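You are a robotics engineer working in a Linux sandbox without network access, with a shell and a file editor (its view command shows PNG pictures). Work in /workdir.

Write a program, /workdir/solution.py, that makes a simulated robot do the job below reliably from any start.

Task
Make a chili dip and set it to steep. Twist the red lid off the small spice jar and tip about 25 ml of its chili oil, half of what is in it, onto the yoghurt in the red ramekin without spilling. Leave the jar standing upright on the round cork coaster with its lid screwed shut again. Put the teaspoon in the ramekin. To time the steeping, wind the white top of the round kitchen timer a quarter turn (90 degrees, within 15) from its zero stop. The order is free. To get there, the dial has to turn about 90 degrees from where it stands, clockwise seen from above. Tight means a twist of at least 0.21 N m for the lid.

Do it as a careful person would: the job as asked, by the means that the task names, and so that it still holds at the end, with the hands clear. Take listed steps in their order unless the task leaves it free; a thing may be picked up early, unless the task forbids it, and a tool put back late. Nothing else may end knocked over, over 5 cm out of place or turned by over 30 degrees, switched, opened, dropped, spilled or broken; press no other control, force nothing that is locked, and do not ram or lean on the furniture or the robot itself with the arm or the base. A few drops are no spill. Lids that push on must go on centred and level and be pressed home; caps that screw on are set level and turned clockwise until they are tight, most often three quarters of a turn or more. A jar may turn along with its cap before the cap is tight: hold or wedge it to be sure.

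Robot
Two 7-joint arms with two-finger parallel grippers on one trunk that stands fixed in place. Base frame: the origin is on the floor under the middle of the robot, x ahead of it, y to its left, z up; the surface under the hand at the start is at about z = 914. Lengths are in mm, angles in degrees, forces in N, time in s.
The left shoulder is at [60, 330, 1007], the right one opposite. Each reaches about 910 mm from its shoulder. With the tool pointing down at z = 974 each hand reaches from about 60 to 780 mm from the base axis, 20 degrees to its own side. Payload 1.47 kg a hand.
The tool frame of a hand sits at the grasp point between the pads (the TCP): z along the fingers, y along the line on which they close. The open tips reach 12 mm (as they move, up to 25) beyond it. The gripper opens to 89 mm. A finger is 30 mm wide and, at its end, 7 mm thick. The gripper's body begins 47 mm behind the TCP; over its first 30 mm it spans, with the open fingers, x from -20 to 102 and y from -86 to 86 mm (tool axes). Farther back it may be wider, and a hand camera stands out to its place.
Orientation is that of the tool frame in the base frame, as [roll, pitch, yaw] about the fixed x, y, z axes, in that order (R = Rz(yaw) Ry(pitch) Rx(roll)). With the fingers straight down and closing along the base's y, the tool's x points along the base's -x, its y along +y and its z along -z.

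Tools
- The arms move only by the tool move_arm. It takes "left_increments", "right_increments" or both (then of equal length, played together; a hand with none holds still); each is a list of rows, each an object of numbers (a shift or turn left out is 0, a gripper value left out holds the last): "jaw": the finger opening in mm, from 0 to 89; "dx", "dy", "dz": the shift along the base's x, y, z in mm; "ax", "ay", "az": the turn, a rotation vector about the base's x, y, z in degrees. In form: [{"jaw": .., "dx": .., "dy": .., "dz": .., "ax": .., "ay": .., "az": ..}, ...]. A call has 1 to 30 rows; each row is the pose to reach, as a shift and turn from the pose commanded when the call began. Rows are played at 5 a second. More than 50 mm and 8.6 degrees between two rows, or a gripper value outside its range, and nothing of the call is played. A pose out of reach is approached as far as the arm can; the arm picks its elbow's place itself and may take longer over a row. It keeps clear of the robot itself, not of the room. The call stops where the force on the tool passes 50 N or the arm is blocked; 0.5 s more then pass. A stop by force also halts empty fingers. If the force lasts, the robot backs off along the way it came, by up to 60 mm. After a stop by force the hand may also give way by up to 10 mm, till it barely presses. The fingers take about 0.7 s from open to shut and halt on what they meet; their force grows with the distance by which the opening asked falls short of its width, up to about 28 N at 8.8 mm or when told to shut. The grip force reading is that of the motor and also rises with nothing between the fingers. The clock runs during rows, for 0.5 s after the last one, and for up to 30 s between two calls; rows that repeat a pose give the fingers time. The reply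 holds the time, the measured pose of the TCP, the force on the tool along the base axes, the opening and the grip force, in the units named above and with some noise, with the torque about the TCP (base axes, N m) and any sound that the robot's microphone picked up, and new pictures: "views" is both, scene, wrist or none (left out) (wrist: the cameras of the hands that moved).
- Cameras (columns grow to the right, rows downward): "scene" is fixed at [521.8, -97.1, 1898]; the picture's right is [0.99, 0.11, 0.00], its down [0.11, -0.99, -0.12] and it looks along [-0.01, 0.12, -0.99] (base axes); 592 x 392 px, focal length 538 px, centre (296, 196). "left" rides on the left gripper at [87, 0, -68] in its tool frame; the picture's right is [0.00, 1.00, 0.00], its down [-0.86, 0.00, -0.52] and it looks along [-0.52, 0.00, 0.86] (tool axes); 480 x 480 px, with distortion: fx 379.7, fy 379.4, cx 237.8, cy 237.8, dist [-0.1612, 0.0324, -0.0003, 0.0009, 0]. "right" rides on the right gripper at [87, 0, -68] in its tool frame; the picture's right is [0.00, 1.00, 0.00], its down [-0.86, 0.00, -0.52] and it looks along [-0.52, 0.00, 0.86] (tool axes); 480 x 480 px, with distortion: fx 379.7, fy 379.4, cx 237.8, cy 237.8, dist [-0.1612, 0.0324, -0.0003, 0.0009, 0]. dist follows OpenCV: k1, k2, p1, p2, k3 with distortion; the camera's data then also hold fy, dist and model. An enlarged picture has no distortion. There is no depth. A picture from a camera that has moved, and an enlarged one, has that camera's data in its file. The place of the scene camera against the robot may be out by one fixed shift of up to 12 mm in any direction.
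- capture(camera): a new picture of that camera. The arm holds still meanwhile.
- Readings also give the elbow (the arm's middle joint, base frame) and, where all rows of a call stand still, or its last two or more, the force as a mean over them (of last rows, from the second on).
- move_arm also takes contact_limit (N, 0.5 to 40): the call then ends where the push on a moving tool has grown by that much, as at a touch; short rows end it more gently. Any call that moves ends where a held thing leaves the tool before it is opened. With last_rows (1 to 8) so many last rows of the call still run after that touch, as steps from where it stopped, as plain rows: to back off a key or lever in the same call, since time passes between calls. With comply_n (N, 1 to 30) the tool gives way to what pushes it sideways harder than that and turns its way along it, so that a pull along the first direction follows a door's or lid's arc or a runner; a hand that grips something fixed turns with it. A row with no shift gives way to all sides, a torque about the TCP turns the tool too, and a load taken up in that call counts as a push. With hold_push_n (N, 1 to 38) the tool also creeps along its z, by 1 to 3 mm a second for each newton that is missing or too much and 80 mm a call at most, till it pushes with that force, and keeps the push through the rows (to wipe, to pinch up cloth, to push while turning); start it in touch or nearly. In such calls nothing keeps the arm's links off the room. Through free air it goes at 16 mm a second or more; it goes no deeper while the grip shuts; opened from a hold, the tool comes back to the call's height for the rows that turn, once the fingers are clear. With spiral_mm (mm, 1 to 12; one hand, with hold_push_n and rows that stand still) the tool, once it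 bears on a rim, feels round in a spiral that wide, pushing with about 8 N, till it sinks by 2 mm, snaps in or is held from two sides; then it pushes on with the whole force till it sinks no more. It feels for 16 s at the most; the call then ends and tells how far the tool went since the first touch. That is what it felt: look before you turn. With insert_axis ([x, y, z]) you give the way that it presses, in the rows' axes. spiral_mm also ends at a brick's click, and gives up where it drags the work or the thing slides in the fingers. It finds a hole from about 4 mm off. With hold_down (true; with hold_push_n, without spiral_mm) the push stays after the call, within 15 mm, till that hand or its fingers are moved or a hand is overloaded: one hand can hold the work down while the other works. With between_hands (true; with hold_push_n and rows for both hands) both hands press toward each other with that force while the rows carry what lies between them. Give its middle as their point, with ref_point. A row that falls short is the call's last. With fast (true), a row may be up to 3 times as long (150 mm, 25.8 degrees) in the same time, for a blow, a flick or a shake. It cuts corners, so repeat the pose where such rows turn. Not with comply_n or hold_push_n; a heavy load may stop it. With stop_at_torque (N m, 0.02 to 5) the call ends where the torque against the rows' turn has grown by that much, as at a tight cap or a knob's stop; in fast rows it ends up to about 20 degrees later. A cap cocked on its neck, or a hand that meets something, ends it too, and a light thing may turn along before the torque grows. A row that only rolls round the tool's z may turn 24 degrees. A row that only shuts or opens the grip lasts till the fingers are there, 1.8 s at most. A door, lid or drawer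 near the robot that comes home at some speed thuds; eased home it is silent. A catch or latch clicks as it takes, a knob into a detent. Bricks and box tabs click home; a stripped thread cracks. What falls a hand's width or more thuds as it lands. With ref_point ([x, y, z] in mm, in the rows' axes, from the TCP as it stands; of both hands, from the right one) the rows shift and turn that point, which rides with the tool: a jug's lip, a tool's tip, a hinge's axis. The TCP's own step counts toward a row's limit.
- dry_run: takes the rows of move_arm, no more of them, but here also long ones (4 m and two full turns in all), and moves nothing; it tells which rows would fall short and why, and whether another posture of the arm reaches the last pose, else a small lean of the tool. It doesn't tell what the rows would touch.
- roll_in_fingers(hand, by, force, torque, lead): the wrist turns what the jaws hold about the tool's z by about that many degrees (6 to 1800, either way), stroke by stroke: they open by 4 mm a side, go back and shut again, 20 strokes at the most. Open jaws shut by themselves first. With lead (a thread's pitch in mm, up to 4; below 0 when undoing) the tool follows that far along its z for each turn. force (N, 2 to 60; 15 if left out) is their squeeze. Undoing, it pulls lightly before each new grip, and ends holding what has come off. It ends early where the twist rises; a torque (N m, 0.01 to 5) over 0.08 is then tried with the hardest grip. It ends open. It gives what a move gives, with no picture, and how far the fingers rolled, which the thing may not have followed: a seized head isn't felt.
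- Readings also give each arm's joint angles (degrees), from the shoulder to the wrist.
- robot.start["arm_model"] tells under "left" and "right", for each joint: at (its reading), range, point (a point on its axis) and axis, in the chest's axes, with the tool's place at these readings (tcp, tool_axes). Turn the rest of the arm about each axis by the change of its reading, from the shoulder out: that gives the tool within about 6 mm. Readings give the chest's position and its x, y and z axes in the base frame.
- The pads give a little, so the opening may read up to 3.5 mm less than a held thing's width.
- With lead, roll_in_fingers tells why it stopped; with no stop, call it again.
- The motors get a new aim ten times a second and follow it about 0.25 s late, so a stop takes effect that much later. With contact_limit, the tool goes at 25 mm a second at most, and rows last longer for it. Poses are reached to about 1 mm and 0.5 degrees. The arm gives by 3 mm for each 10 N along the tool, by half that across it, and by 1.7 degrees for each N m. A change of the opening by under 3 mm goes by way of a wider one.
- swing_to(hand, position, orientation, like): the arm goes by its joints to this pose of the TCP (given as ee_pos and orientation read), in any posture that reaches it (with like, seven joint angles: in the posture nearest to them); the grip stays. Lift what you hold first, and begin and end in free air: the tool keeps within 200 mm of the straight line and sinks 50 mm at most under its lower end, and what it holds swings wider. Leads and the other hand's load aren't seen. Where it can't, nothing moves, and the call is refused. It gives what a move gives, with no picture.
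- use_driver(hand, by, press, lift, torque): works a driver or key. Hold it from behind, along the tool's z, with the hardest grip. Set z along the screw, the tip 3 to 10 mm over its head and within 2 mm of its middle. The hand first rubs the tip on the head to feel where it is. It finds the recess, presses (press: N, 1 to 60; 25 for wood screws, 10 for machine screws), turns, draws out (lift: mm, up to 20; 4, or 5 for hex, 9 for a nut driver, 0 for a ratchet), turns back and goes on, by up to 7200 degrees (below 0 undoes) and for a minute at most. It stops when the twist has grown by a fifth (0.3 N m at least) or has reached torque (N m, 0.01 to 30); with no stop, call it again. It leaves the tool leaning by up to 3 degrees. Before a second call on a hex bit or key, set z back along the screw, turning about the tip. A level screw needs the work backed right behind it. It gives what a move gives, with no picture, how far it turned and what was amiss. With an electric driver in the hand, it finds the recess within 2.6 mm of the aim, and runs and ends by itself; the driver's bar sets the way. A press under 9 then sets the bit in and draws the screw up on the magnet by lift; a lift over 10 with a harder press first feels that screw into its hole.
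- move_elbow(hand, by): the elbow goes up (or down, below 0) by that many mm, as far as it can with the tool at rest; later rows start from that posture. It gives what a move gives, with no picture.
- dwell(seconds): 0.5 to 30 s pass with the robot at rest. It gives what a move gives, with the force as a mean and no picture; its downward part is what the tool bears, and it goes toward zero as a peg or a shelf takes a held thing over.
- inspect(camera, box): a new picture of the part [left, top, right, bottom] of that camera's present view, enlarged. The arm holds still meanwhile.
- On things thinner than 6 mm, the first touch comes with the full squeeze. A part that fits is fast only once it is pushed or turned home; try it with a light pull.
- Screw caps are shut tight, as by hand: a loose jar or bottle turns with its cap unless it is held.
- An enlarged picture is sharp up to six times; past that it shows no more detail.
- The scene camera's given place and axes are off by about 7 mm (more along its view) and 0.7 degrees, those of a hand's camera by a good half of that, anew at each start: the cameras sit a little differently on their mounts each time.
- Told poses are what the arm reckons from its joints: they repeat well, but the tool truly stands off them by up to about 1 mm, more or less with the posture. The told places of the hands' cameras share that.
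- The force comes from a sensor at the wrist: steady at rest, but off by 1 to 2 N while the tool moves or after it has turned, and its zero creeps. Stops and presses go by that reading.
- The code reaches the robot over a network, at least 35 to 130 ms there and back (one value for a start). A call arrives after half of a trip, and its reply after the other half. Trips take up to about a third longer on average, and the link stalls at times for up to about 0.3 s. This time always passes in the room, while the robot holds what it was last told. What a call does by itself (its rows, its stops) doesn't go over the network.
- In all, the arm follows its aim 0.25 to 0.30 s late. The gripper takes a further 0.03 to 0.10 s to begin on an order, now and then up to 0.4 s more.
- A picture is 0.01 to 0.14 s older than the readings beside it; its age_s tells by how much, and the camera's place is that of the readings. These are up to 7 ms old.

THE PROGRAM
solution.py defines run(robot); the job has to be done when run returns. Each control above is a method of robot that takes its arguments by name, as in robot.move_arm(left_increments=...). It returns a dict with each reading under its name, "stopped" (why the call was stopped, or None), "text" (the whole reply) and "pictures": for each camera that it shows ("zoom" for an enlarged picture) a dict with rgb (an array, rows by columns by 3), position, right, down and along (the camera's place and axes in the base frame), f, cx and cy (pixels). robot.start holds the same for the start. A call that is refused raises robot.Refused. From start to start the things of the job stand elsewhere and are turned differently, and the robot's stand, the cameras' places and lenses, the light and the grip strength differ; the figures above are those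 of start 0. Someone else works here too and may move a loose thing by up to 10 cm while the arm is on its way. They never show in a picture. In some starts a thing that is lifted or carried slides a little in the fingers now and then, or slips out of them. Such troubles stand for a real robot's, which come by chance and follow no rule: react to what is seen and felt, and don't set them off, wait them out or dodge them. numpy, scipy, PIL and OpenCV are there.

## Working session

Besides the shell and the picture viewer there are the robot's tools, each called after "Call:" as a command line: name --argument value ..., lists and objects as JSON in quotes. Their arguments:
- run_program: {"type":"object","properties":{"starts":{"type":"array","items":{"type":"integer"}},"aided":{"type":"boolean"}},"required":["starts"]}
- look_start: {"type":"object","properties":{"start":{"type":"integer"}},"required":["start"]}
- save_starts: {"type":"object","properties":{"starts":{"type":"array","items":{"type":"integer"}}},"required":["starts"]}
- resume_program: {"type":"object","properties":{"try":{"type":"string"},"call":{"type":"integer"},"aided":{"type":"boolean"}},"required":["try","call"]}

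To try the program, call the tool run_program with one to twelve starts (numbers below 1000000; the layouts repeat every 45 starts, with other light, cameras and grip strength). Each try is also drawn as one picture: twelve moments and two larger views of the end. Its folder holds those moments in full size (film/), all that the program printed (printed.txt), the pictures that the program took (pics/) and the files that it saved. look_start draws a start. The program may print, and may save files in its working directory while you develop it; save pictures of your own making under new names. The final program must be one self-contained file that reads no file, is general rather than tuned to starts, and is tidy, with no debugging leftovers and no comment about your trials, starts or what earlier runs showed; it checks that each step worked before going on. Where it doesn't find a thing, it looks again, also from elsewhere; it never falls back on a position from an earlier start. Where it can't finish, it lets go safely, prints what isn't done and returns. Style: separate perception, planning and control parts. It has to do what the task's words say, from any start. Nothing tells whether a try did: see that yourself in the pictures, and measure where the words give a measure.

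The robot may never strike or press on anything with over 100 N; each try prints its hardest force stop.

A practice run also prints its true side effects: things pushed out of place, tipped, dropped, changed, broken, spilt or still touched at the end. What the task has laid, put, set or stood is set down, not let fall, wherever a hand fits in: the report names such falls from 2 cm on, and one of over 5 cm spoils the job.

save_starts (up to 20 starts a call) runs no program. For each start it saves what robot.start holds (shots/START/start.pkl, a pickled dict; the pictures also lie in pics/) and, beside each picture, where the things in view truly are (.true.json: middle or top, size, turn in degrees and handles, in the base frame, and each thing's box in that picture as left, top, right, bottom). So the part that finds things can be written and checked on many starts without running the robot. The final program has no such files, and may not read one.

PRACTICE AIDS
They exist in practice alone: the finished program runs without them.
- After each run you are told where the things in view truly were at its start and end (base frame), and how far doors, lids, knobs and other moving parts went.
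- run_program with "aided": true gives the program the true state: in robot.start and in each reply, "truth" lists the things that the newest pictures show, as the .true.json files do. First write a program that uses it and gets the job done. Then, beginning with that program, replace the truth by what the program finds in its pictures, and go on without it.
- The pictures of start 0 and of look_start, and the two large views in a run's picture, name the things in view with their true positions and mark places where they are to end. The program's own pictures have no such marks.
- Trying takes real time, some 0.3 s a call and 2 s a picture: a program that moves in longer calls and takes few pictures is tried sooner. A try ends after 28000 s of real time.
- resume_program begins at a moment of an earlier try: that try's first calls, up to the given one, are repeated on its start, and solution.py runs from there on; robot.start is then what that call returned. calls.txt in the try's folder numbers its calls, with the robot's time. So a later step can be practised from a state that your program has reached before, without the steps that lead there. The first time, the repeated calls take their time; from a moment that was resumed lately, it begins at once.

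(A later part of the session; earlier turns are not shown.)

```bash
cd /workdir && cat src/p4_plan.py
```

```text
# ======================================================================================
# Planning: reach, clearance and routes
# ======================================================================================

SHOULDERS = {name: np.array([60.0, 330.0 * side, 1007.0]) for name, side in SIDES.items()}
CAMERA_PITCH = 31.0
CAMERA = Pose(np.array([87.0, 0.0, -68.0]), turn([0, -CAMERA_PITCH, 0]) @ turn([0, 0, 90]))
SAFE_LEVEL = COUNTER_Z + 130.0
WINDINGS = range(35, 330, 15)


@dataclass
class Load:
    """Something in a hand: its pose in the tool frame, and tool axes with which it would
    rest on the counter. The lid's frame is that of a jar on which it sits."""
    name: str
    pose: Pose
    resting: np.ndarray

    @property
    def least_opening(self):
        return 1.2 if self.name == "teaspoon" else 30.0

    @property
    def points(self):
        if self.name == "teaspoon":
            return self.pose.to_base(along_spoon(SPOON_PROFILE[:, 0], (-1, 1)))
        radius, foot = (LID_RADIUS, LID_FOOT) if self.name == "lid" else (JAR_RADIUS, 0.0)
        return self.pose.to_base(around([radius], (foot, JAR_TOP), range(0, 360, 20)))

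    @property
    def step(self):
        """The way it is carried in one row."""
        return 18.0 if self.name == "open jar" else 30.0


def fingertip(opening):
    """How far the fingertips reach beyond the TCP."""
    return math.sqrt(55.0 ** 2 - (opening / 2 - 9.0) ** 2) - 30.0


def finger_points(opening, side):
    """The corners of one finger, in the tool frame."""
    corners = np.vstack([lattice((-15, 15), (0, 8), [fingertip(opening)]),
                         lattice((-15, 15), (0, 28), [fingertip(opening) - 40]),
                         lattice((-15, 15), (0, 42), [-47])])
    return (corners + [0, opening / 2, 0]) * [1, side, 1]


def parts_in_sight(opening, load=None):
    """The corners of each finger and of what they hold, in the tool frame."""
    return [finger_points(opening, -1), finger_points(opening, 1)] + ([load.points] if load else [])


def hand_points(opening, load=None):
    """Points on the outside of the hand, its camera and its load, in the tool frame."""
    return np.vstack(parts_in_sight(opening, load) + [lattice((60, 102), (-40, 0, 40), [-47]),
                                                      lattice([120], (-40, 0, 40), (-57, -99)),
                                                      lattice((-60, 40), (-45, 45), [-110])])


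def reach_margin(hand, pose):
    """By how much the arm could stretch farther toward this pose."""
    wrist = pose.to_base([0, 0, -247.0]) - SHOULDERS[hand]
    along = wrist @ pose.R[:, 2]
    return 637.0 - math.hypot(along, np.linalg.norm(wrist - along * pose.R[:, 2]) - 76.0)


def outward_yaw(hand, point):
    return yaw_of(point - SHOULDERS[hand])


def within_reach(hand, pose, margin=8.0):
    """The pose with the fingers swung away from the shoulder as far as the reach needs."""
    axis = np.cross(-UP, heading(outward_yaw(hand, pose.p)))
    for angle in np.arange(0.0, 50.0, 0.5):
        if reach_margin(hand, pose.swung(axis * angle)) >= margin:
            return pose.swung(axis * angle)
    return pose


def winding_of(hand, pose):
    """How far the wrist is wound for this pose; it cannot pass through 0 or 360."""
    return SIDES[hand] * (pose.yaw - outward_yaw(hand, pose.p)) % 360.0


def yaw_for(hand, point, winding):
    return outward_yaw(hand, point) + SIDES[hand] * winding


def clearance(points, columns):
    """The least distance from the points to the columns; below zero inside them."""
    if len(columns) == 0:
        return math.inf
    beside = np.linalg.norm(points[:, None, :2] - columns[:, :2], axis=-1) - columns[:, 2]
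    above = points[:, 2:] - columns[:, 3]
    outside = np.hypot(np.maximum(beside, 0), np.maximum(above, 0))
    return float(np.where(outside > 0, outside, np.maximum(beside, above)).min())


def pose_cost(hand, pose, points, columns, lift=0.0):
    """How awkward a pose is: near the wrist's stop, close to other things with these points
    of the tool, or short of reach there or that much higher."""
    winding = winding_of(hand, pose)
    room = clearance(pose.to_base(points), columns)
    return (10.0 * max(0.0, 5.0 - reach_margin(hand, pose))
            + 5.0 * max(0.0, 10.0 - reach_margin(hand, pose.shifted(lift * UP)))
            + 5.0 * max(0.0, 28.0 - min(winding, 360.0 - winding))
            + 0.3 * max(0.0, 45.0 - room) + 3.0 * max(0.0, 12.0 - room))


def eased(count):
    """Shares of a way, for a move that starts and ends slowly."""
    steps = np.minimum(np.arange(1, count + 1), np.arange(count, 0, -1)).clip(max=3)
    return np.cumsum(steps) / steps.sum()


def sweep(hand, start, goal, start_winding, step):
    """Poses from start to goal that turn the wrist the way that avoids its stop."""
    yaw, swing, last_swing = start.yaw, start.swing, goal.swing
    yaw_change = (SIDES[hand] * (winding_of(hand, goal) - start_winding)
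                  + wrap(outward_yaw(hand, goal.p) - outward_yaw(hand, start.p)))
    length = max(np.linalg.norm(goal.p - start.p) / step,
                 (np.linalg.norm(last_swing - swing) + abs(yaw_change)) / min(7.0, step / 4))
    return [Pose(start.p + (goal.p - start.p) * share,
                 turn([0, 0, yaw + yaw_change * share])
                 @ turn(swing + (last_swing - swing) * share) @ FINGERS_DOWN)
            for share in eased(math.ceil(length) + min(2, math.ceil(length)))]


def route(hand, start, goal, start_winding, points, step):
    """Up, across and down, so that these points of the tool pass over everything."""
    if start.is_near(goal, 15.0, 8.0):
        return blend(start, goal, 8.0, 4.0)
    level = SAFE_LEVEL - min((points @ pose.R[2]).min() for pose in (start, goal))
    top = Pose(at_height(start.p, max(start.p[2], level)), start.R)
    over = Pose(at_height(goal.p, max(goal.p[2], level)), goal.R)
    corners = (blend(start, top, step / 2, 6.0) + sweep(hand, top, over, start_winding, step)
               + blend(over, goal, step / 2, 6.0))
    poses = [start]
    for corner in corners:
        poses += blend(poses[-1], within_reach(hand, corner), 48.0, 8.0)
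    return poses[1:]


def spiral(start, angle, lead=0.0, step=12.0, axis_point=None):
    """Poses that roll the tool clockwise, seen from behind it, and follow a thread. The
    axis passes through the TCP unless another point is given."""
    point = start.p if axis_point is None else axis_point
    shares = np.linspace(0.0, angle, math.ceil(abs(angle) / step) + 1)[1:]
    return [Pose.placing(start.to_local(point), point, start.rolled(share).R)
            .advanced(lead * share / 360.0) for share in shares]


# ======================================================================================
# Planning: where to look from
# ======================================================================================

def looking_at(target, distance, axes, above_axis):
    """The pose from which the camera sees the target that many degrees above its axis."""
    sight = turn([0, above_axis, 0]) @ CAMERA.R[:, 2]
    return Pose.placing(CAMERA.p + distance * sight, target, axes)


def above(*heights):
    """Looks at a thing from these heights over the pose that the hand is to take at it."""
    return [lambda place, pose, height=height: pose.shifted(height * UP) for height in heights]


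def share_in_sight(pose, targets, parts):
    """The share of the targets that are in the picture and not behind parts of the hand."""
    def flat(points):
        local = CAMERA.to_local(points)
        return (local[:, :2] / np.maximum(local[:, 2:], 1.0)).astype(np.float32)

    spots = flat(pose.to_local(targets))
    seen = np.abs(spots).max(1) < 0.62
    for corners in parts:
        hull = cv2.convexHull(flat(corners))
        seen &= [cv2.pointPolygonTest(hull, spot.tolist(), True) < -0.04 for spot in spots]
    return seen.mean()


def clear_look(hand, middle, radius, axes, opening, load, columns):
    """The pose with about these axes from which the camera best sees a disc."""
    targets = middle + around((radius / 2, radius), [0], range(0, 360, 30))
    parts, points = parts_in_sight(opening, load), hand_points(opening, load)

    def cost(pose):
        height = pose.to_base(points)[:, 2].min() - COUNTER_Z
        return (200.0 * (1.0 - share_in_sight(pose, targets, parts))
                + pose_cost(hand, pose, points, columns) + 5.0 * max(0.0, 75.0 - height)
                + 0.1 * np.linalg.norm(pose.p - middle))

    return min((within_reach(hand, looking_at(middle + aside * axes[:, 1], distance, axes, angle))
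                for distance in (190, 230, 270, 320) for angle in (-15, 0, 15)
                for aside in (0, -50, 50, -90, 90)), key=cost)


# ======================================================================================
# Planning: grips and poses of the job
# ======================================================================================

LID_HAND, JAR_HAND = "left", "right"
LID_IN_FINGERS = np.array([0.0, 0.0, 15.0])
JAR_IN_FINGERS = Pose(np.array([45.0, 0.0, 3.0]), turn([0, -90, 0]))
STATION = Pose(np.array([500.0, 40.0, 1105.0]), tool_axes(-8.0, 90.0))
HANDOVER_YAW = 82.0
LOOKING_TILT = 55.0
SPOON_GRIP, SPOON_TIP, SPOON_SLOPE = -20.0, np.array([69.0, 0.0, 10.0]), 42.0
DIAL_GRIP_HEIGHT = 61.0
SHARED_AREA = ((380.0, 620.0), (-200.0, 200.0))


@dataclass
class Option:
    """One way to do something: its cost, the hand, its pose, and the opening on the way in."""
    cost: float
    hand: str
    pose: Pose
    opening: float = 89.0


def cheapest(options):
    return min(options, key=lambda option: option.cost)


def lid_grip(foot, yaw, lean=0.0):
    return Pose.placing(LID_IN_FINGERS, foot + LID_MIDDLE * UP, tool_axes(yaw, lean))


def lid_options(foot, columns):
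    """Ways to hold a standing jar by its lid; leaning between the pads adds reach."""
    options = []
    for winding, lean in itertools.product(WINDINGS, range(0, -48, -8)):
        pose = lid_grip(foot, yaw_for(LID_HAND, foot, winding), lean)
        cost = (pose_cost(LID_HAND, pose, hand_points(75.0), columns, 25.0) + 0.5 * abs(lean)
                + 0.02 * abs(winding - 100))
        options.append(Option(cost, LID_HAND, pose, 75.0))
    return options


def crosswise_option(hand, tips, yaw, width, opening, columns):
    """A grip from above on something that lies along yaw, with the fingertips at that point."""
    upright = Pose(tips + (fingertip(width) + 10.0) * UP, tool_axes(yaw))
    pose = Pose.placing([0.0, 0.0, fingertip(width)], tips, within_reach(hand, upright).R)
    cost = pose_cost(hand, pose, hand_points(opening), columns) + 4.0 * np.linalg.norm(pose.swing)
    return Option(cost, hand, pose, opening)


def lying_jar_options(jar, columns, hands=(JAR_HAND,), flips=(0.0,)):
    """Grips round a lying jar's body; the first serves for opening and pouring too."""
    tips = jar.to_base([JAR_IN_FINGERS.p[0] + 3.0, 0.0, 3.0])
    return [crosswise_option(hand, tips, yaw_of(jar.R[:, 0]) + flip, 2 * JAR_RADIUS, 70.0, columns)
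            for hand in hands for flip in flips]


def spoon_options(spoon, columns, hands):
    """Grips across the handle, with the camera toward either end."""
    return [crosswise_option(hand, spoon.to_base([SPOON_GRIP + shift, 0.0, 0.0]),
                             yaw_of(spoon.R[:, 0]) + flip, 30.0, 30.0, columns)
            for hand in hands for flip in (0.0, 180.0) for shift in (0.0, -8.0)]


def free_spot(columns):
    """The place within reach of both hands that is farthest from everything."""
    spots = level_grid(SHARED_AREA, COUNTER_Z, 20.0).reshape(-1, 3)
    return max(spots, key=lambda spot: clearance(spot[None], columns))


def resting_options(hand, load, spot, columns):
    """Poses that set the load down with its middle over the spot, turned any way."""
    options = []
    for yaw in range(0, 360, 15):
        axes = turn([0, 0, yaw]) @ load.resting
        points = load.points @ axes.T
        pose = Pose(spot - at_height(points.mean(0), points[:, 2].min()), axes)
        cost = pose_cost(hand, pose, hand_points(75.0), columns, 25.0)
        options.append(Option(cost + 0.02 * abs(winding_of(hand, pose) - 100), hand, pose))
    return options


def pour_pose(ramekin, yaw, tilt, jar):
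    """The jar tipped toward yaw, with its lip just over the ramekin's middle and its body
    clear of the rim; jar is its pose in the fingers."""
    lip = jar.to_base([NECK_RADIUS, 0.0, JAR_LIP])
    height = RAMEKIN_TOP + 15.0 + 35.0 / math.tan(math.radians(tilt))
    return Pose.placing(lip, ramekin.p + height * UP - 7.0 * heading(yaw),
                        tool_axes(yaw, 90.0 - tilt + math.degrees(math.asin(jar.R[2, 2]))))


def level_watch_pose(ramekin, yaw):
    """From here the jar hand's camera sees past the jar onto the ramekin's far wall."""
    return looking_at(ramekin.p + 30 * UP, 170.0, tool_axes(yaw, 90.0 - LOOKING_TILT), 22.0)


def pour_options(ramekin, jar, columns):
    """The poses for watching the level from which the jar can be tipped."""
    options, points = [], hand_points(2 * JAR_RADIUS, jar)
    for winding in range(30, 200, 10):
        yaw = yaw_for(JAR_HAND, ramekin.p, winding)
        poses = [level_watch_pose(ramekin, yaw)]
        poses += [pour_pose(ramekin, yaw, tilt, jar.pose) for tilt in (68.0, 86.0)]
        cost = max(pose_cost(JAR_HAND, pose, points, columns) for pose in poses)
        options.append(Option(cost + 0.1 * abs(winding - 45), JAR_HAND, poses[0]))
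    return options


def spoon_rest_options(hand, winding, ramekin, spoon, columns):
    """Poses that slope the held spoon into the ramekin, its tip near the far wall."""
    options, points = [], hand_points(30.0, spoon)
    for yaw in range(0, 360, 15):
        axes = turn([0, 0, yaw]) @ turn([0, SPOON_SLOPE, 0]) @ spoon.pose.R.T
        tip = ramekin.p + (RAMEKIN_INSIDE - 10.0) * heading(yaw) + 7.0 * UP
        pose = Pose.placing(spoon.pose.to_base(SPOON_TIP), tip, axes)
        cost = (pose_cost(hand, pose, points, columns, 70.0)
                + 0.03 * abs(winding_of(hand, pose) - winding)
                + 0.05 * max(0.0, 120.0 - reach_margin(hand, pose.shifted(70 * UP))))
        options.append(Option(cost, hand, pose))
    return options


def dial_options(timer, columns, hands, angle):
    """Grips on the dial from which the wrist can turn it clockwise by that angle."""
    options, points = [], hand_points(89.0)
    for hand, winding in itertools.product(hands, WINDINGS):
        if not 25 <= winding - SIDES[hand] * angle <= 335:
            continue
        pose = Pose(timer.p + DIAL_GRIP_HEIGHT * UP, tool_axes(yaw_for(hand, timer.p, winding)))
        cost = max(pose_cost(hand, pose.rolled(angle * share), points, columns)
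                   for share in (0.0, 0.25, 0.5, 0.75, 1.0))
        cost += 0.02 * abs(winding - SIDES[hand] * angle / 2 - 80)
        options.append(Option(cost + 0.02 * level_distance(timer.p, SHOULDERS[hand]), hand, pose))
    return options
```

```bash
cd /workdir && cat src/p2_things.py src/p3_measure.py
```

```text
# ======================================================================================
# Perception: the things of the job
# ======================================================================================

JAR_RADIUS, JAR_LIP, JAR_TOP = 21.5, 100.0, 103.0
LID_RADIUS, LID_FOOT, LID_MIDDLE, NECK_RADIUS = 19.5, 85.0, 94.0, 16.5
RAMEKIN_RADIUS, RAMEKIN_INSIDE, RAMEKIN_TOP = 45.0, 37.5, 46.0
TIMER_RADIUS, DIAL_FOOT, TIMER_TOP = 31.0, 34.0, 62.0
COASTER_RADIUS, COASTER_TOP = 50.0, 6.0
JAR_RINGS = ((3, JAR_RADIUS), (72, JAR_RADIUS), (JAR_TOP - 0.5, LID_RADIUS))
JAR_WHEN_LYING = Pose(JAR_RADIUS * UP, turn([0, 90, 0]))
# Along the spoon from its middle toward the bowl: place, half width, height.
SPOON_PROFILE = np.array([(-70, 2, 2), (-66, 5.2, 2), (-45, 5, 3.5), (-20, 3.8, 7.5),
                          (0, 2.7, 11), (18, 2.5, 13), (25, 5, 12), (34, 12, 11),
                          (46, 14.5, 11), (58, 12.5, 11), (66, 8, 11), (70, 2, 11)], float)
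NEAR_SIDE, FAR_SIDE = (-45, -15, 15, 45), (100, 140, 180, 220, 260)
FLANKS, ALL_ROUND = (90, 270), (0, 60, 120, 180, 240, 300)


@dataclass(frozen=True, eq=False)
class Patch:
    """Spots on or beside a thing that show a colour, or that do not."""
    colour: str
    shown: bool
    spots: np.ndarray


@dataclass(frozen=True, eq=False)
class Thing:
    """A thing's looks. Its frame lies on what it rests on; the x of a round thing faces the
    camera. outline(view, pose) gives the line, in that frame, where its colour ends."""
    name: str
    is_round: bool
    patches: tuple
    colour: str
    outline: object
    reaches: tuple = (7.0, 4.0, 2.0)


def around(radii, heights, bearings):
    return np.array([radius * heading(bearing) + height * UP
                     for radius in radii for height in heights for bearing in bearings])


def lattice(*axes):
    return np.array(list(itertools.product(*axes)), float)


def along_spoon(places, widths, beyond=0.0):
    """Spots at these places along the spoon, at shares of its half width and a bit beyond."""
    half, height = (np.interp(places, SPOON_PROFILE[:, 0], SPOON_PROFILE[:, k]) for k in (1, 2))
    return np.concatenate([np.column_stack([places, share * (half + beyond), height])
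                           for share in widths])


def resampled(corners, spacing=2.5):
    corners = np.vstack([corners, corners[:1]])
    travelled = np.r_[0, np.cumsum(np.linalg.norm(np.diff(corners, axis=0), axis=1))]
    stops = np.arange(0, travelled[-1] - spacing / 2, spacing)
    return np.stack([np.interp(stops, travelled, values) for values in corners.T], -1)


def ring_outline(rings, frame=Pose(np.zeros(3), np.eye(3))):
    """The outline of rings (height, radius) round the z of a frame within the thing."""
    points = frame.to_base(np.concatenate(
        [around([radius], [height], range(0, 360, 6)) for height, radius in rings]))

    def outline(view, pose):
        local = (pose.to_base(points) - view.position) @ view.axes
        flat = (1000 * local[:, :2] / np.maximum(local[:, 2:], 1.0)).astype(np.float32)
        return resampled(points[cv2.convexHull(flat, returnPoints=False).ravel()])
    return outline


def spoon_outline(view, pose):
    return resampled(np.vstack([SPOON_PROFILE, SPOON_PROFILE[::-1] * [1, -1, 1]]))


JAR = Thing("jar", True, (
    Patch("red", True, around((5, 14), [JAR_TOP], ALL_ROUND)),
    Patch("red", False, around([26], [JAR_TOP], FAR_SIDE)),
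    Patch("jar", True, around([19], (15, 35, 55), (-30, 0, 30))),
    Patch("red", False, around([29], (20, 45, 70, 95), FLANKS))),
    "jar", ring_outline(JAR_RINGS))
LYING_JAR = Thing("jar", False, (
    Patch("red", True, lattice((89, 94, 99), (-12, 0, 12), [JAR_RADIUS + 8])),
    Patch("jar", True, lattice((8, 18, 24, 30, 45, 62), (-15, 0, 15), [JAR_RADIUS + 5])),
    Patch("red", False, lattice((10, 40, 65, 78, 95), (-31, 31), [JAR_RADIUS])),
    Patch("red", False, lattice((-20, 123), (-10, 10), [JAR_RADIUS])),
    Patch("jar", False, lattice((77, 80), (-19, 0, 19), [JAR_RADIUS + 5]))),
    "jar", ring_outline(JAR_RINGS, JAR_WHEN_LYING))
RAMEKIN = Thing("ramekin", True, (
    Patch("white", True, around((36, 39), [RAMEKIN_TOP], FAR_SIDE)),
    Patch("red", False, around((12, 36), [RAMEKIN_TOP], ALL_ROUND)),
    Patch("red", True, around([44], (15, 24, 33), NEAR_SIDE)),
    Patch("white", False, around([50], [RAMEKIN_TOP], ALL_ROUND))),
    "white", ring_outline([(RAMEKIN_TOP, 43.5)]))
TIMER = Thing("timer", True, (
    Patch("white", True, around((8, 22), [TIMER_TOP - 2], ALL_ROUND)),
    Patch("white", False, around([37], [TIMER_TOP - 6], FAR_SIDE)),
    Patch("jar", False, around([37], [DIAL_FOOT - 6], NEAR_SIDE + FLANKS)),
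    Patch("white", True, around([27], [TIMER_TOP - 12], NEAR_SIDE + FLANKS))),
    "white", ring_outline([(DIAL_FOOT, TIMER_RADIUS), (53, TIMER_RADIUS), (TIMER_TOP, 24)]))
COASTER = Thing("coaster", True, (
    Patch("cork", True, around((15, 30), [COASTER_TOP], ALL_ROUND)),
    Patch("cork", True, around([43], [COASTER_TOP], NEAR_SIDE + FAR_SIDE)),
    Patch("cork", False, around([58], [COASTER_TOP], NEAR_SIDE + FAR_SIDE))),
    "cork", ring_outline([(COASTER_TOP - 1, COASTER_RADIUS)]))
SPOON = Thing("teaspoon", False, (
    Patch("steel", True, along_spoon((36, 46, 58), (-0.6, 0, 0.6))),
    Patch("steel", True, along_spoon(np.arange(-62, 20, 9), [0])),
    Patch("steel", False, along_spoon(np.arange(-62, 12, 12), [1], 7)),
    Patch("steel", False, along_spoon(np.arange(-62, 12, 12), [-1], 7)),
    Patch("steel", False, np.vstack([along_spoon((30, 46, 62), (-1, 1), 10),
                                     along_spoon((-78, 79), [0])]))),
    "steel", spoon_outline, (3.5, 2.5, 2.0))
# As the camera of the hand that holds them sees them: the jar from below, the lid from above.
HELD_JAR = Thing("jar", True, (), "oil",
                 ring_outline([(0, 15), (0.5, 17.3), (1.8, 19.2), (3.7, 20.5), (6, 21), (72, 21)]),
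                 (12.0, 6.0, 3.0, 1.5, 0.8))
HELD_LID = Thing("lid", True, (), "red",
                 ring_outline([(LID_FOOT, LID_RADIUS), (JAR_TOP - 0.5, LID_RADIUS)]),
                 (9.0, 5.0, 2.5, 1.5))


def likeness(thing, view, feet, ahead=None):
    """How well the view shows the thing at each foot, and how much of it is in view."""
    if thing.is_round:
        ahead = (view.position - feet) * [1, 1, 0]
        ahead /= np.maximum(np.linalg.norm(ahead, axis=1, keepdims=True), 1e-6)
    frames = np.stack([ahead, np.cross(UP, ahead), np.broadcast_to(UP, ahead.shape)], 1)
    fit, share = np.ones(len(feet)), np.ones(len(feet))
    for patch in thing.patches:
        values, seen = view.read(patch.colour, feet[:, None] + patch.spots @ frames)
        agree = values if patch.shown else 1 - values
        fit *= ((agree * seen).sum(1) + 0.1) / (seen.sum(1) + 0.2)
        share = np.minimum(share, seen.mean(1))
    return fit, share


def joint_likeness(thing, views, feet, ahead):
    """The likeness over all views, of which those that show more of the thing count more."""
    total, weights = np.zeros(len(feet)), np.full(len(feet), 0.25)
    for view in views:
        near = view.inside(view.project(feet + thing.patches[0].spots[0, 2] * UP), -60)
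        if near.any():
            fit, share = likeness(thing, view, feet[near], ahead[near])
            weight = share ** 2 * (0.3 + fit)
            total[near] += fit * weight
            weights[near] += weight
    return total / weights


def find_edges(view, colour, points, reach):
    """Where a colour ends near each point of an outline: the pixel, the outward direction,
    whether the colour does end there, and whether that can be seen."""
    pixels = view.project(points)
    tangents = np.roll(pixels, -1, 0) - np.roll(pixels, 1, 0)
    normals = tangents[:, ::-1] * [1, -1] / (np.linalg.norm(tangents, axis=1)[:, None] + 1e-9)
    normals *= np.sign(((pixels - pixels.mean(0)) * normals).sum())
    span = max(2.5, reach / view.mm_per_pixel(points.mean(0)))
    lines = pixels[:, None] + normals[:, None] * np.linspace(-span, span, 16)[:, None]
    values = sample(view.colours[colour], lines)
    inner, outer = values[:, :3].mean(1), values[:, -3:].mean(1)
    seen = view.clear(lines).all(1)
    filled = np.clip((values - outer[:, None]) / np.maximum(inner - outer, 0.1)[:, None], 0, 1)
    edges = pixels + normals * span * (2 * filled.mean(1) - 1)[:, None]
    return edges, normals, seen & (inner - outer > 0.45), seen


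def fit_outline(thing, views, placed, slack):
    """Adjust the values that place a thing until its outline lies on its colour's edges.
    placed(values) gives its pose, and slack tells how far from zero each value may be.
    Returns the pose and the share of the outline in view that agrees with it."""
    values, agreed = np.zeros(len(slack)), 0.0
    for reach in thing.reaches:
        pose, sightings, in_view = placed(values), [], 0
        for view in views:
            points = thing.outline(view, pose)
            edges, normals, found, seen = find_edges(view, thing.colour, pose.to_base(points),
                                                     reach)
            in_view += seen.sum()
            if found.sum() >= 5:
                scale = view.mm_per_pixel(pose.to_base(points.mean(0)))
                sightings.append((view, points[found], edges[found], normals[found] * scale))
        if not sightings:
            return pose, 0.0

        def gaps(trial):
            moved = placed(trial)
            misses = [((view.project(moved.to_base(points)) - edges) * normals).sum(1)
                      for view, points, edges, normals in sightings]
            return np.concatenate(misses + [trial / slack])

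        result = least_squares(gaps, values, loss="cauchy", f_scale=reach / 3, x_scale=slack,
                               max_nfev=12)
        values = result.x
        agreed = (np.abs(result.fun[:-len(slack)]) < 1.5).sum() / max(in_view, 30)
    return placed(values), agreed


def guesses_for(thing, views, area, floor):
    """Feet and headings at which the thing's first patch would fall on its colour."""
    first, cell = thing.patches[0], 4.0
    middle = first.spots.mean(0) * ([0, 0, 1] if thing.is_round else 1)
    size = 2 * round(np.linalg.norm(first.spots - middle, axis=1).max() / cell) + 1
    grid = level_grid(area, floor, cell)
    filled, counted = np.zeros(grid.shape[:2]), np.full(grid.shape[:2], 0.2)
    for view in views:
        values, seen = view.read(first.colour, grid + middle[2] * UP)
        filled += cv2.blur((values * seen).astype(np.float32), (size, size))
        counted += seen
    filled /= counted
    if thing.is_round:
        feet = grid[filled > 0.15][:30000]
        return feet, np.tile(heading(0), (len(feet), 1))
    apart = filled - cv2.blur(filled, (3 * size,) * 2)
    peaks = (apart >= ndimage.maximum_filter(apart, 5) - 0.06) & (apart > 0.12)
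    places = grid[peaks][np.argsort(-apart[peaks])[:400]]
    ahead = np.tile([heading(yaw) for yaw in range(0, 360, 5)], (len(places), 1))
    return np.repeat(places, 72, 0) - middle[0] * ahead, ahead


def refit(thing, views, place):
    """The thing's pose fitted near a place, and the share of its outline that agrees."""
    def placed(values):
        return Pose(place.p + at_height(values, 0), turn([0, 0, values[2:].sum()]) @ place.R)
    return fit_outline(thing, views, placed, np.full(2 if thing.is_round else 3, 5.0))


def refit_held(thing, view, tool, held):
    """The pose in the tool frame of a thing that may have slid along the pads, or None."""
    pose, agreed = fit_outline(thing, [view], lambda values: tool.carrying(held.shifted(values)),
                               np.array([8.0, 1.0, 8.0]))
    return Pose(tool.to_local(pose.p) * [1, 0, 1], held.R) if agreed > 0.3 else None


def find(thing, views, area=THING_AREA, floor=COUNTER_Z):
    """The pose of the thing where the views show it, or None."""
    feet, ahead = guesses_for(thing, views, area, floor)
    scores = joint_likeness(thing, views, feet, ahead)
    best, best_score = None, 0.13
    for _ in range(3):
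        if len(scores) == 0 or scores.max() < 0.15:
            break
        foot, direction = feet[scores.argmax()], ahead[scores.argmax()]
        scores[np.linalg.norm(feet - foot, axis=1) < 25] = 0
        useful = [view for view in views
                  if np.prod(likeness(thing, view, foot[None], direction[None])) > 0.1]
        pose, agreed = refit(thing, useful, Pose(foot, turn([0, 0, yaw_of(direction)])))
        score = agreed * joint_likeness(thing, views, pose.p[None], pose.R.T[:1])[0]
        if score > best_score:
            best, best_score = pose, score
    return best


# ======================================================================================
# Perception: clutter, oil level and timer scale
# ======================================================================================

CLUTTER_AREA = ((330.0, 940.0), (-560.0, 560.0))
OIL_PER_MM = math.pi * RAMEKIN_INSIDE ** 2 / 1000


def clutter_columns(views, cell=10.0):
    """What stands on the counter, as columns (x, y, radius, top): all that is left when the
    space through which the views see the bare counter is carved away."""
    grid = level_grid(CLUTTER_AREA, COUNTER_Z, cell)
    tops, filled = np.zeros(grid.shape[:2]), np.zeros(grid.shape[:2])
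    for count, height in enumerate(np.arange(12.0, 170.0, 12.0), 1):
        readings = [view.read("counter", grid + height * UP) for view in views]
        bare = sum((values > 0.9) & seen for values, seen in readings)
        witnesses = sum(seen for _, seen in readings)
        solid = (bare <= 0.2 * witnesses) & (witnesses >= 2)
        filled += solid
        tops[solid & (filled >= 0.6 * count)] = height + 6
    tops = ndimage.grey_opening(tops, 2)
    solid = tops > 20
    return np.column_stack([grid[solid][:, :2], np.full(solid.sum(), 1.2 * cell),
                            COUNTER_Z + tops[solid]])


def wall_strip(view, foot, radius, bearings, heights):
    """The picture unrolled from an upright cylinder: one row a height, one column a bearing."""
    rim = radius * np.array([heading(bearing) for bearing in bearings])
    pixels = view.project(foot + rim + np.asarray(heights)[:, None, None] * UP)
    return sample(view.rgb.astype(np.float32), pixels)


def fill_height(view, ramekin):
    """How high the contents stand on the ramekin's far wall: below that they are paler and
    more yellow than the shaded wall."""
    heights = np.arange(33.0, 11.0, -0.1)
    bearings = yaw_of(ramekin.p - view.position) + np.arange(-50, 50, 0.5)
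    strip = wall_strip(view, ramekin.p, RAMEKIN_INSIDE, bearings, heights)
    paleness = np.log(np.maximum(strip @ np.float32([1, 1, -1]), 0) + 10)
    steps = ndimage.gaussian_filter(paleness, (3, 2), order=(1, 0))
    first = np.argmax(steps > 0.7 * steps.max(0), axis=0)
    return float(np.median(heights[first]))


def handle_over_rim(view, ramekin):
    """Whether the spoon's handle stands out over the ramekin's rim."""
    radii = np.arange(56.0, 84.0, 3.0)
    lines = np.array([[[radius, aside, RAMEKIN_TOP + 0.5 * (radius - 40)] for radius in radii]
                      for aside in (0.0, -11.0, 11.0)])
    spots = np.array([lines @ turn([0, 0, bearing]).T for bearing in range(0, 360, 2)])
    values, seen = view.read("steel", ramekin.p + spots)
    middle, left, right = values.mean(2).T
    return bool(((middle - np.maximum(left, right)) * seen.all((1, 2))).max() > 0.35)


def index_mark(view, timer):
    """The bearing of the red mark on the timer's base, or None if this view doesn't show it."""
    bearings = yaw_of(view.position - timer.p) + np.arange(-55, 55, 0.5)
    strip = wall_strip(view, timer.p, TIMER_RADIUS, bearings, np.arange(24.0, 32.0, 0.5))
    tones = np.log((strip.mean(0) + 8) / (view.tint + 8))
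    redness = ndimage.gaussian_filter1d(tones[:, 0] - tones[:, 1], 1.5)
    redness -= ndimage.median_filter(redness, 41, mode="nearest")
    return float(bearings[redness.argmax()]) if redness.max() > 0.3 else None


def dial_reading(view, timer, mark, expected):
    """How far the dial stands from its zero. Its numerals lie every 60 degrees, so this is
    the reading nearest to the expected one."""
    bearings = yaw_of(view.position - timer.p) + np.arange(-50, 50, 0.5)
    strip = wall_strip(view, timer.p, TIMER_RADIUS, bearings, np.arange(41.5, 52.0, 0.25))
    light = np.log(strip.mean(2) + 8)
    ink = np.maximum(ndimage.grey_closing(light, (1, 21)) - light - 0.1, 0).mean(0)
    phase = np.angle(ink @ np.exp(6j * np.radians(bearings - mark)), deg=True) / 6
    return expected + (-phase - expected + 30) % 60 - 30
```

```bash
cd /workdir && cat src/p5_control.py && sed -n 1,250p src/p6_task.py
```

```text
# ======================================================================================
# Control
# ======================================================================================

class Trouble(Exception):
    """A step did not go as planned."""


class Arm:
    """One arm with its hand and camera. The aim is the pose last commanded."""

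    def __init__(self, rig, name):
        self.rig, self.robot, self.name = rig, rig.robot, name
        self.aim = self.pose
        self.mount, self.tint = None, None
        self.load = None

    def reading(self, name):
        return self.rig.reply[f"{self.name}_{name}"]

    @property
    def pose(self):
        axes = Rotation.from_euler("xyz", self.reading("orientation"), degrees=True).as_matrix()
        return Pose(np.array(self.reading("ee_pos"), float), axes)

    @property
    def opening(self):
        return self.reading("gripper_width")

    @property
    def winding(self):
        """The wrist's winding, counted on past 0 or 360 where the last joint says so."""
        winding = winding_of(self.name, self.aim)
        return winding + 360.0 * round((self.reading("joint angles")[6] + 180.0 - winding) / 360.0)

    def rows(self, poses, opening=None):
        """The poses as rows for the robot; their turns count on past half a circle."""
        rows, last = [], np.zeros(3)
        for pose in poses:
            rotation = turn_of(pose.R @ self.aim.R.T)
            if rotation @ last < -90.0 ** 2:
                rotation = rotation - 360.0 * unit(rotation)
            step, last = np.r_[pose.p - self.aim.p, rotation], rotation
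            rows.append(dict(zip(("dx", "dy", "dz", "ax", "ay", "az"), map(float, step))))
            if opening is not None:
                rows[-1]["jaw"] = float(opening)
        return {f"{self.name}_increments": rows}

    def play(self, poses, opening=None, **options):
        """Go through the poses; returns whether the robot stopped at something on the way."""
        for first in range(0, len(poses), 30):
            part = poses[first:first + 30]
            reply = self.rig.reply = self.robot.move_arm(**self.rows(part, opening), **options)
            short = "out of reach" in reply["text"]
            exact = not (reply["stopped"] or short or "hold_push_n" in options)
            self.aim = part[-1] if exact else self.pose
            self.rig.check()
            if reply["stopped"]:
                return True
            if short:
                raise Trouble(f"the {self.name} hand could not reach its pose")
        return False

    def follow(self, poses, opening=None, **options):
        if self.play(poses, opening, **options):
            raise Trouble(f"the {self.name} hand was stopped: {self.rig.reply['stopped']}")

    def move(self, goal, step=15.0, opening=None):
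        self.follow(blend(self.aim, goal, step, min(6.0, step / 2)), opening)

    def feel(self, goal, limit, step=5.0):
        """Move slowly toward the goal; returns whether the hand touched something first."""
        return self.play(blend(self.aim, goal, step, 3.0), contact_limit=limit)

    def route_to(self, goal):
        return route(self.name, self.aim, goal, self.winding, hand_points(self.opening, self.load),
                     self.load.step if self.load else 45.0)

    def travel(self, goal, opening=None):
        self.follow(self.route_to(goal), opening)

    def can_reach(self, goal):
        poses = self.route_to(goal)
        picked = poses[::-math.ceil(len(poses) / 30)][::-1]
        return "fall short" not in self.robot.dry_run(**self.rows(picked))["text"]

    def swing_round(self, goal):
        """Go straight to a pose nearby, turning the wrist the way that avoids its stop."""
        self.follow(sweep(self.name, self.aim, goal, self.winding, 30.0) or [goal])

    def rise(self, height, step=8.0):
        self.move(within_reach(self.name, self.aim.shifted(height * UP)), step)

    def settle(self):
        """Come to rest in free air, and take up any gap between the aim and the true pose."""
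        goal = self.aim
        self.rig.wait(0.5)
        if not self.pose.is_near(goal, 1.5, 1.0):
            self.aim = self.pose
            self.move(goal)
            self.rig.wait(0.5)

    def open(self, opening):
        self.load = None
        self.follow([self.aim] * 2, opening)

    def shut_on(self, name, width, tolerance=3.0):
        """Shut the fingers with all their force, and check that they met that width."""
        opening = self.opening
        self.follow([self.aim] * 3, 0.0)
        if abs(self.opening - width) > tolerance:
            self.open(min(89.0, opening))
            raise Trouble(f"the {self.name} hand missed the {name}")

    def hold(self, name, place, resting=None):
        """Take note that the fingers have centred and hold the thing that has this pose."""
        pose = self.aim.seeing(place)
        self.load = Load(name, Pose(pose.p * [1, 0, 1], pose.R),
                         self.aim.R if resting is None else resting)

    def holds(self, *names):
        return bool(self.load) and self.load.name in names

    def steady_force(self):
        self.rig.wait(0.7)
        return np.array(self.reading("ft_force"), float)

    def view_of(self, picture, load):
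        return View(picture, self.name, self.mount, self.tint,
                    [self.pose.to_base(part) for part in parts_in_sight(self.opening, load)])

    def picture(self):
        self.settle()
        return self.robot.capture(camera=self.name)["pictures"][self.name]

    def look(self):
        return self.view_of(self.picture(), self.load)

    def look_closely(self, point, radius):
        """An enlarged picture of what lies within that radius of a point."""
        view = self.look()
        half = radius / view.mm_per_pixel(point)
        middle = np.clip(view.project(point), half, view.size - half)
        box = [int(value) for value in np.r_[middle - half, middle + half].clip(0, view.size[0])]
        reply = self.robot.inspect(camera=self.name, box=box)
        return self.view_of(reply["pictures"]["zoom"], self.load)

    def check_grip(self, thing, tolerance):
        """Look at the load, and take note if it has slid along the pads."""
        held = refit_held(thing, self.view_of(self.picture(), None), self.pose, self.load.pose)
        if held and np.linalg.norm(held.p - self.load.pose.p) > tolerance:
            self.load.pose = held


class Rig:
    """The robot, its newest readings and its two arms."""

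    def __init__(self, robot):
        self.robot, self.reply = robot, robot.start
        self.arms = {name: Arm(self, name) for name in SIDES}

    @property
    def free_hands(self):
        return [name for name, arm in self.arms.items() if not arm.load]

    def check(self):
        """Some stops change the aim of both arms. Fingers that have shut have lost their load."""
        if "now the measured" in self.reply["text"]:
            for arm in self.arms.values():
                arm.aim = arm.pose
        for arm in self.arms.values():
            if arm.load and arm.opening < arm.load.least_opening:
                lost, arm.load = arm.load, None
                raise Trouble(f"the {lost.name} slipped out of the {arm.name} hand")

    def wait(self, seconds):
        self.reply = self.robot.dwell(seconds=seconds)
        self.check()


# ======================================================================================
# The job: knowing where things are
# ======================================================================================

# Poses of the left hand as (x, y, z, yaw, lean); the right hand mirrors them.
PARKING = (270, 400, 1250, 70, 0)
STANDING_BY = (430, 400, 1180, 0, 0)
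VIEWPOINTS = ((420, 60, 1230, 20, -5), (470, 170, 1250, 100, -20), (500, 120, 1260, 165, -35),
              (520, 300, 1300, 185, -35), (440, 250, 1240, 250, -10), (350, 330, 1230, 20, 0))
# The room that each thing takes, as columns: place along its x, radius and height.
BULKS = {JAR: [(0, JAR_RADIUS, JAR_TOP)],
         LYING_JAR: [(along, 28, 2 * JAR_RADIUS) for along in (20, 50, 80)],
         RAMEKIN: [(0, RAMEKIN_RADIUS, RAMEKIN_TOP)],
         TIMER: [(0, TIMER_RADIUS, TIMER_TOP)],
         COASTER: [(0, COASTER_RADIUS, COASTER_TOP)],
         SPOON: [(along, 20, 14) for along in (-50, -17, 17, 50)]}


def mirrored(hand, x, y, z, yaw, lean):
    return Pose(np.array([x, y * SIDES[hand], z], float), tool_axes(yaw * SIDES[hand], lean))


def park(arm):
    """Take the hand out of the other's way; a jar stays as upright as it is."""
    if arm.holds("jar", "open jar"):
        point = mirrored(arm.name, *STANDING_BY).p
        yaw = yaw_for(arm.name, point, max(arm.winding, 45.0))
        arm.travel(Pose(point, turn([0, 0, yaw - arm.aim.yaw]) @ arm.aim.R))
    else:
        arm.travel(mirrored(arm.name, *PARKING))


class Counter:
    """Where the things of the job and the clutter stand, kept up to date by looking."""

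    def __init__(self, rig):
        self.rig, self.places, self.clutter = rig, {}, np.zeros((0, 4))

    def survey(self):
        """Look over the counter with both hands, and calibrate their cameras on it."""
        arms, views = self.rig.arms, self.tour()
        mounts = calibrate_mounts(views)
        for arm in arms.values():
            arm.mount = mounts[arm.name]
            arm.tint = counter_tint([view for view in views if view.camera == arm.name])
        views = [view.calibrated(mounts[view.camera], arms[view.camera].tint) for view in views]
        for thing in (COASTER, RAMEKIN, TIMER, SPOON):
            self.note(thing, views)
        if not self.note(JAR, views):
            self.note(LYING_JAR, views)
        clutter = clutter_columns(views)
        for x, y, radius, _ in self.columns():
            clutter = clutter[np.linalg.norm(clutter[:, :2] - (x, y), axis=1) > radius + 15.0]
        self.clutter = clutter

    def tour(self):
        """Views of the whole counter, from each hand that holds no jar."""
        views = []
        for arm in reversed(self.rig.arms.values()):
            park(arm)
        for arm in self.rig.arms.values():
            if not arm.holds("jar", "open jar"):
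                for viewpoint in VIEWPOINTS:
                    arm.travel(mirrored(arm.name, *viewpoint))
                    views.append(arm.look())
                park(arm)
        return views

    def note(self, thing, views, area=THING_AREA):
        """Find the thing in the views and keep its place."""
        place, coaster = find(thing, views, area), self.places.get(COASTER)
        if (place and coaster and thing.name == "jar"
                and level_distance(place.p, coaster.p) < COASTER_RADIUS):
            place = find(thing, views, area, COUNTER_Z + COASTER_TOP)
        if place:
            self.places[thing] = place
        return place

    def note_near(self, thing, view):
        """Find the thing about its last place; one that is partly hidden counts only there."""
        last, span = self.places[thing], 140.0 if thing.is_round else 200.0
        place = self.note(thing, [view], [(at - span, at + span) for at in last.p[:2]])
        if place:
            return place
        place, agreed = refit(thing, [view], last)
        return last if agreed > 0.5 and place.is_near(last, 5.0, 4.0) else None

    def look_again(self, thing, arm):
        """The thing's place in a new picture, or None; its round neighbours are noted too."""
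        view = arm.look()
        for other, place in list(self.places.items()):
            if other is not thing and other.is_round and view.inside(view.project(place.p)):
                self.note_near(other, view)
        return self.note_near(thing, view)

    def clear_look(self, arm, middle, radius, axes):
        return clear_look(arm.name, middle, radius, axes, arm.opening, arm.load, self.columns())

    def look_round(self, thing, arm):
        """Look on all sides of the thing's last place, and forget that if it doesn't show."""
        middle, axes = self.places[thing].p + 20 * UP, arm.aim.R
        for bearing in (0, 120, 240):
            pose = self.clear_look(arm, middle + 60 * heading(bearing), 110.0, axes)
            if arm.can_reach(pose):
                arm.travel(pose)
                if self.look_again(thing, arm):
                    return
        del self.places[thing]

    def search(self, *forms):
        """Which of these forms of a thing is there; the hands look round if none is known."""
        for thing in forms:
            if thing in self.places:
                return thing
        views = self.tour()
        for thing in forms:
            if self.note(thing, views):
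                return thing
        raise Trouble(f"the {forms[0].name} was not found")

    def place_of(self, thing):
        return self.places[self.search(thing)]

    def columns(self, *left_out):
        """All that a hand has to keep clear of."""
        things = [(*place.to_base([along, 0, 0])[:2], radius, place.p[2] + height)
                  for thing, place in self.places.items() if thing not in left_out
                  for along, radius, height in BULKS[thing]]
        return np.vstack([self.clutter, np.reshape(things, (-1, 4))])


# ======================================================================================
# The job: moves that its steps share
# ======================================================================================

class Work:
    def __init__(self, rig, counter):
        self.rig, self.counter = rig, counter

    def choose(self, options):
        """The cheapest of the options that the arm can get to."""
        for option in sorted(options, key=lambda option: option.cost)[:8]:
            arm = self.rig.arms[option.hand]
            if arm.can_reach(option.pose):
                return arm, option
        raise Trouble("no pose within reach was found")

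    def approach(self, thing, options_for, looks):
        """Come up to the best pose at a thing by way of the looks, each of which turns that
        pose into one to look from. Starts over whenever the thing is not where it was.
        Returns the arm and the pose."""
        arm, unseen_at = None, None
        for _ in range(6):
            place = self.counter.place_of(thing)
            chosen, option = self.choose(options_for(place))
            if arm not in (None, chosen):
                park(arm)
            arm, relative = chosen, place.seeing(option.pose)
            for look in looks:
                pose = within_reach(arm.name, look(place, place.carrying(relative)))
                if arm.load or look is looks[0]:
                    arm.travel(pose, None if arm.load else 89.0)
                else:
                    arm.open(option.opening)
                    if arm.feel(pose, 6.0):
                        raise Trouble(f"the {arm.name} hand met something above the {thing.name}")
                seen = self.counter.look_again(thing, arm)
                if not seen and look is looks[0]:
                    self.counter.look_round(thing, arm)
                elif not seen:
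                    # Found twice at one place from afar, it is only hidden from here.
                    seen = place if unseen_at and unseen_at.is_near(place, 5.0, 4.0) else None
                    unseen_at = place
                if not (seen and seen.is_near(place, 12.0, 8.0)):
                    break
                place = seen
            else:
                return arm, place.carrying(relative)
        raise Trouble(f"the {thing.name} could not be approached")

    @staticmethod
    def grasp(arm, pose, name, width):
        """Go the last bit to the pose and shut the fingers on something of that width."""
        if arm.feel(pose, 6.0):
            raise Trouble(f"the {arm.name} hand met something at the {name}")
        arm.shut_on(name, width)

    @staticmethod
    def set_down(arm, goal):
        """Lower the load until it bears on what lies under it, and let go of it there."""
        arm.travel(goal.shifted(25 * UP))
        if not arm.feel(goal.shifted(-12 * UP), 3.0, 1.5) or arm.aim.p[2] > goal.p[2] + 12.0:
            raise Trouble(f"the {arm.load.name} found nothing level to stand on")
        arm.open(arm.opening + 30.0)
        arm.rise(25.0)
        arm.rise(50.0, 15.0)

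    def put_aside(self, arm, suits=lambda pose: True):
        """Set the load down on a free part of the counter, in a pose of the hand that suits."""
        columns = self.counter.columns()
        options = resting_options(arm.name, arm.load, free_spot(columns), columns)
        _, option = self.choose([option for option in options if suits(option.pose)])
        self.set_down(arm, option.pose)
        park(arm)

    def free_hands(self):
        """Set down what is still held. An open jar that cannot be stood up stays in the hand."""
        for arm in self.rig.arms.values():
            if arm.holds("open jar"):
                park(arm)
        for arm in self.rig.arms.values():
            if arm.load and not arm.holds("open jar"):
                self.put_aside(arm)

    def withdraw(self):
        """Take the empty hands back from whatever they were at."""
        for arm in self.rig.arms.values():
            if not arm.load and arm.aim.p[2] < STATION.p[2] + 110.0:
                arm.open(min(89.0, max(arm.opening + 15.0, 30.0)))
                arm.move(within_reach(arm.name, arm.aim.advanced(-70.0)), 10.0)
            if not arm.load:
                park(arm)


# ======================================================================================
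# The job: the jar
# ======================================================================================

OIL_WANTED, OIL_PER_DEGREE, FIRST_TILT, LAST_TILT = 25.0, 2.2, 81.0, 87.5
THREAD_LEAD, THREAD_TURN, TIGHT_TWIST = 4.0, 285.0, 0.31
LID_RISE = THREAD_LEAD * THREAD_TURN / 360.0
GIVE_PER_NEWTON = 0.35
STATION_GATE = Pose(np.array([400.0, -80.0, 1160.0]), tool_axes(-8.0, 45.0))
LID_REST = Pose(np.array([370.0, 330.0, 1100.0]), tool_axes(250.0))


class JarWork(Work):
    """The jar is opened and shut at a station in the air, where the jar hand holds it."""

    def __init__(self, rig, counter):
        super().__init__(rig, counter)
        self.lid_arm, self.jar_arm = rig.arms[LID_HAND], rig.arms[JAR_HAND]
        self.lid_on, self.tight = True, True
        self.felt_offset = np.zeros(3)
        self.yoghurt_level, self.tilt = None, None

    @property
    def foot(self):
```

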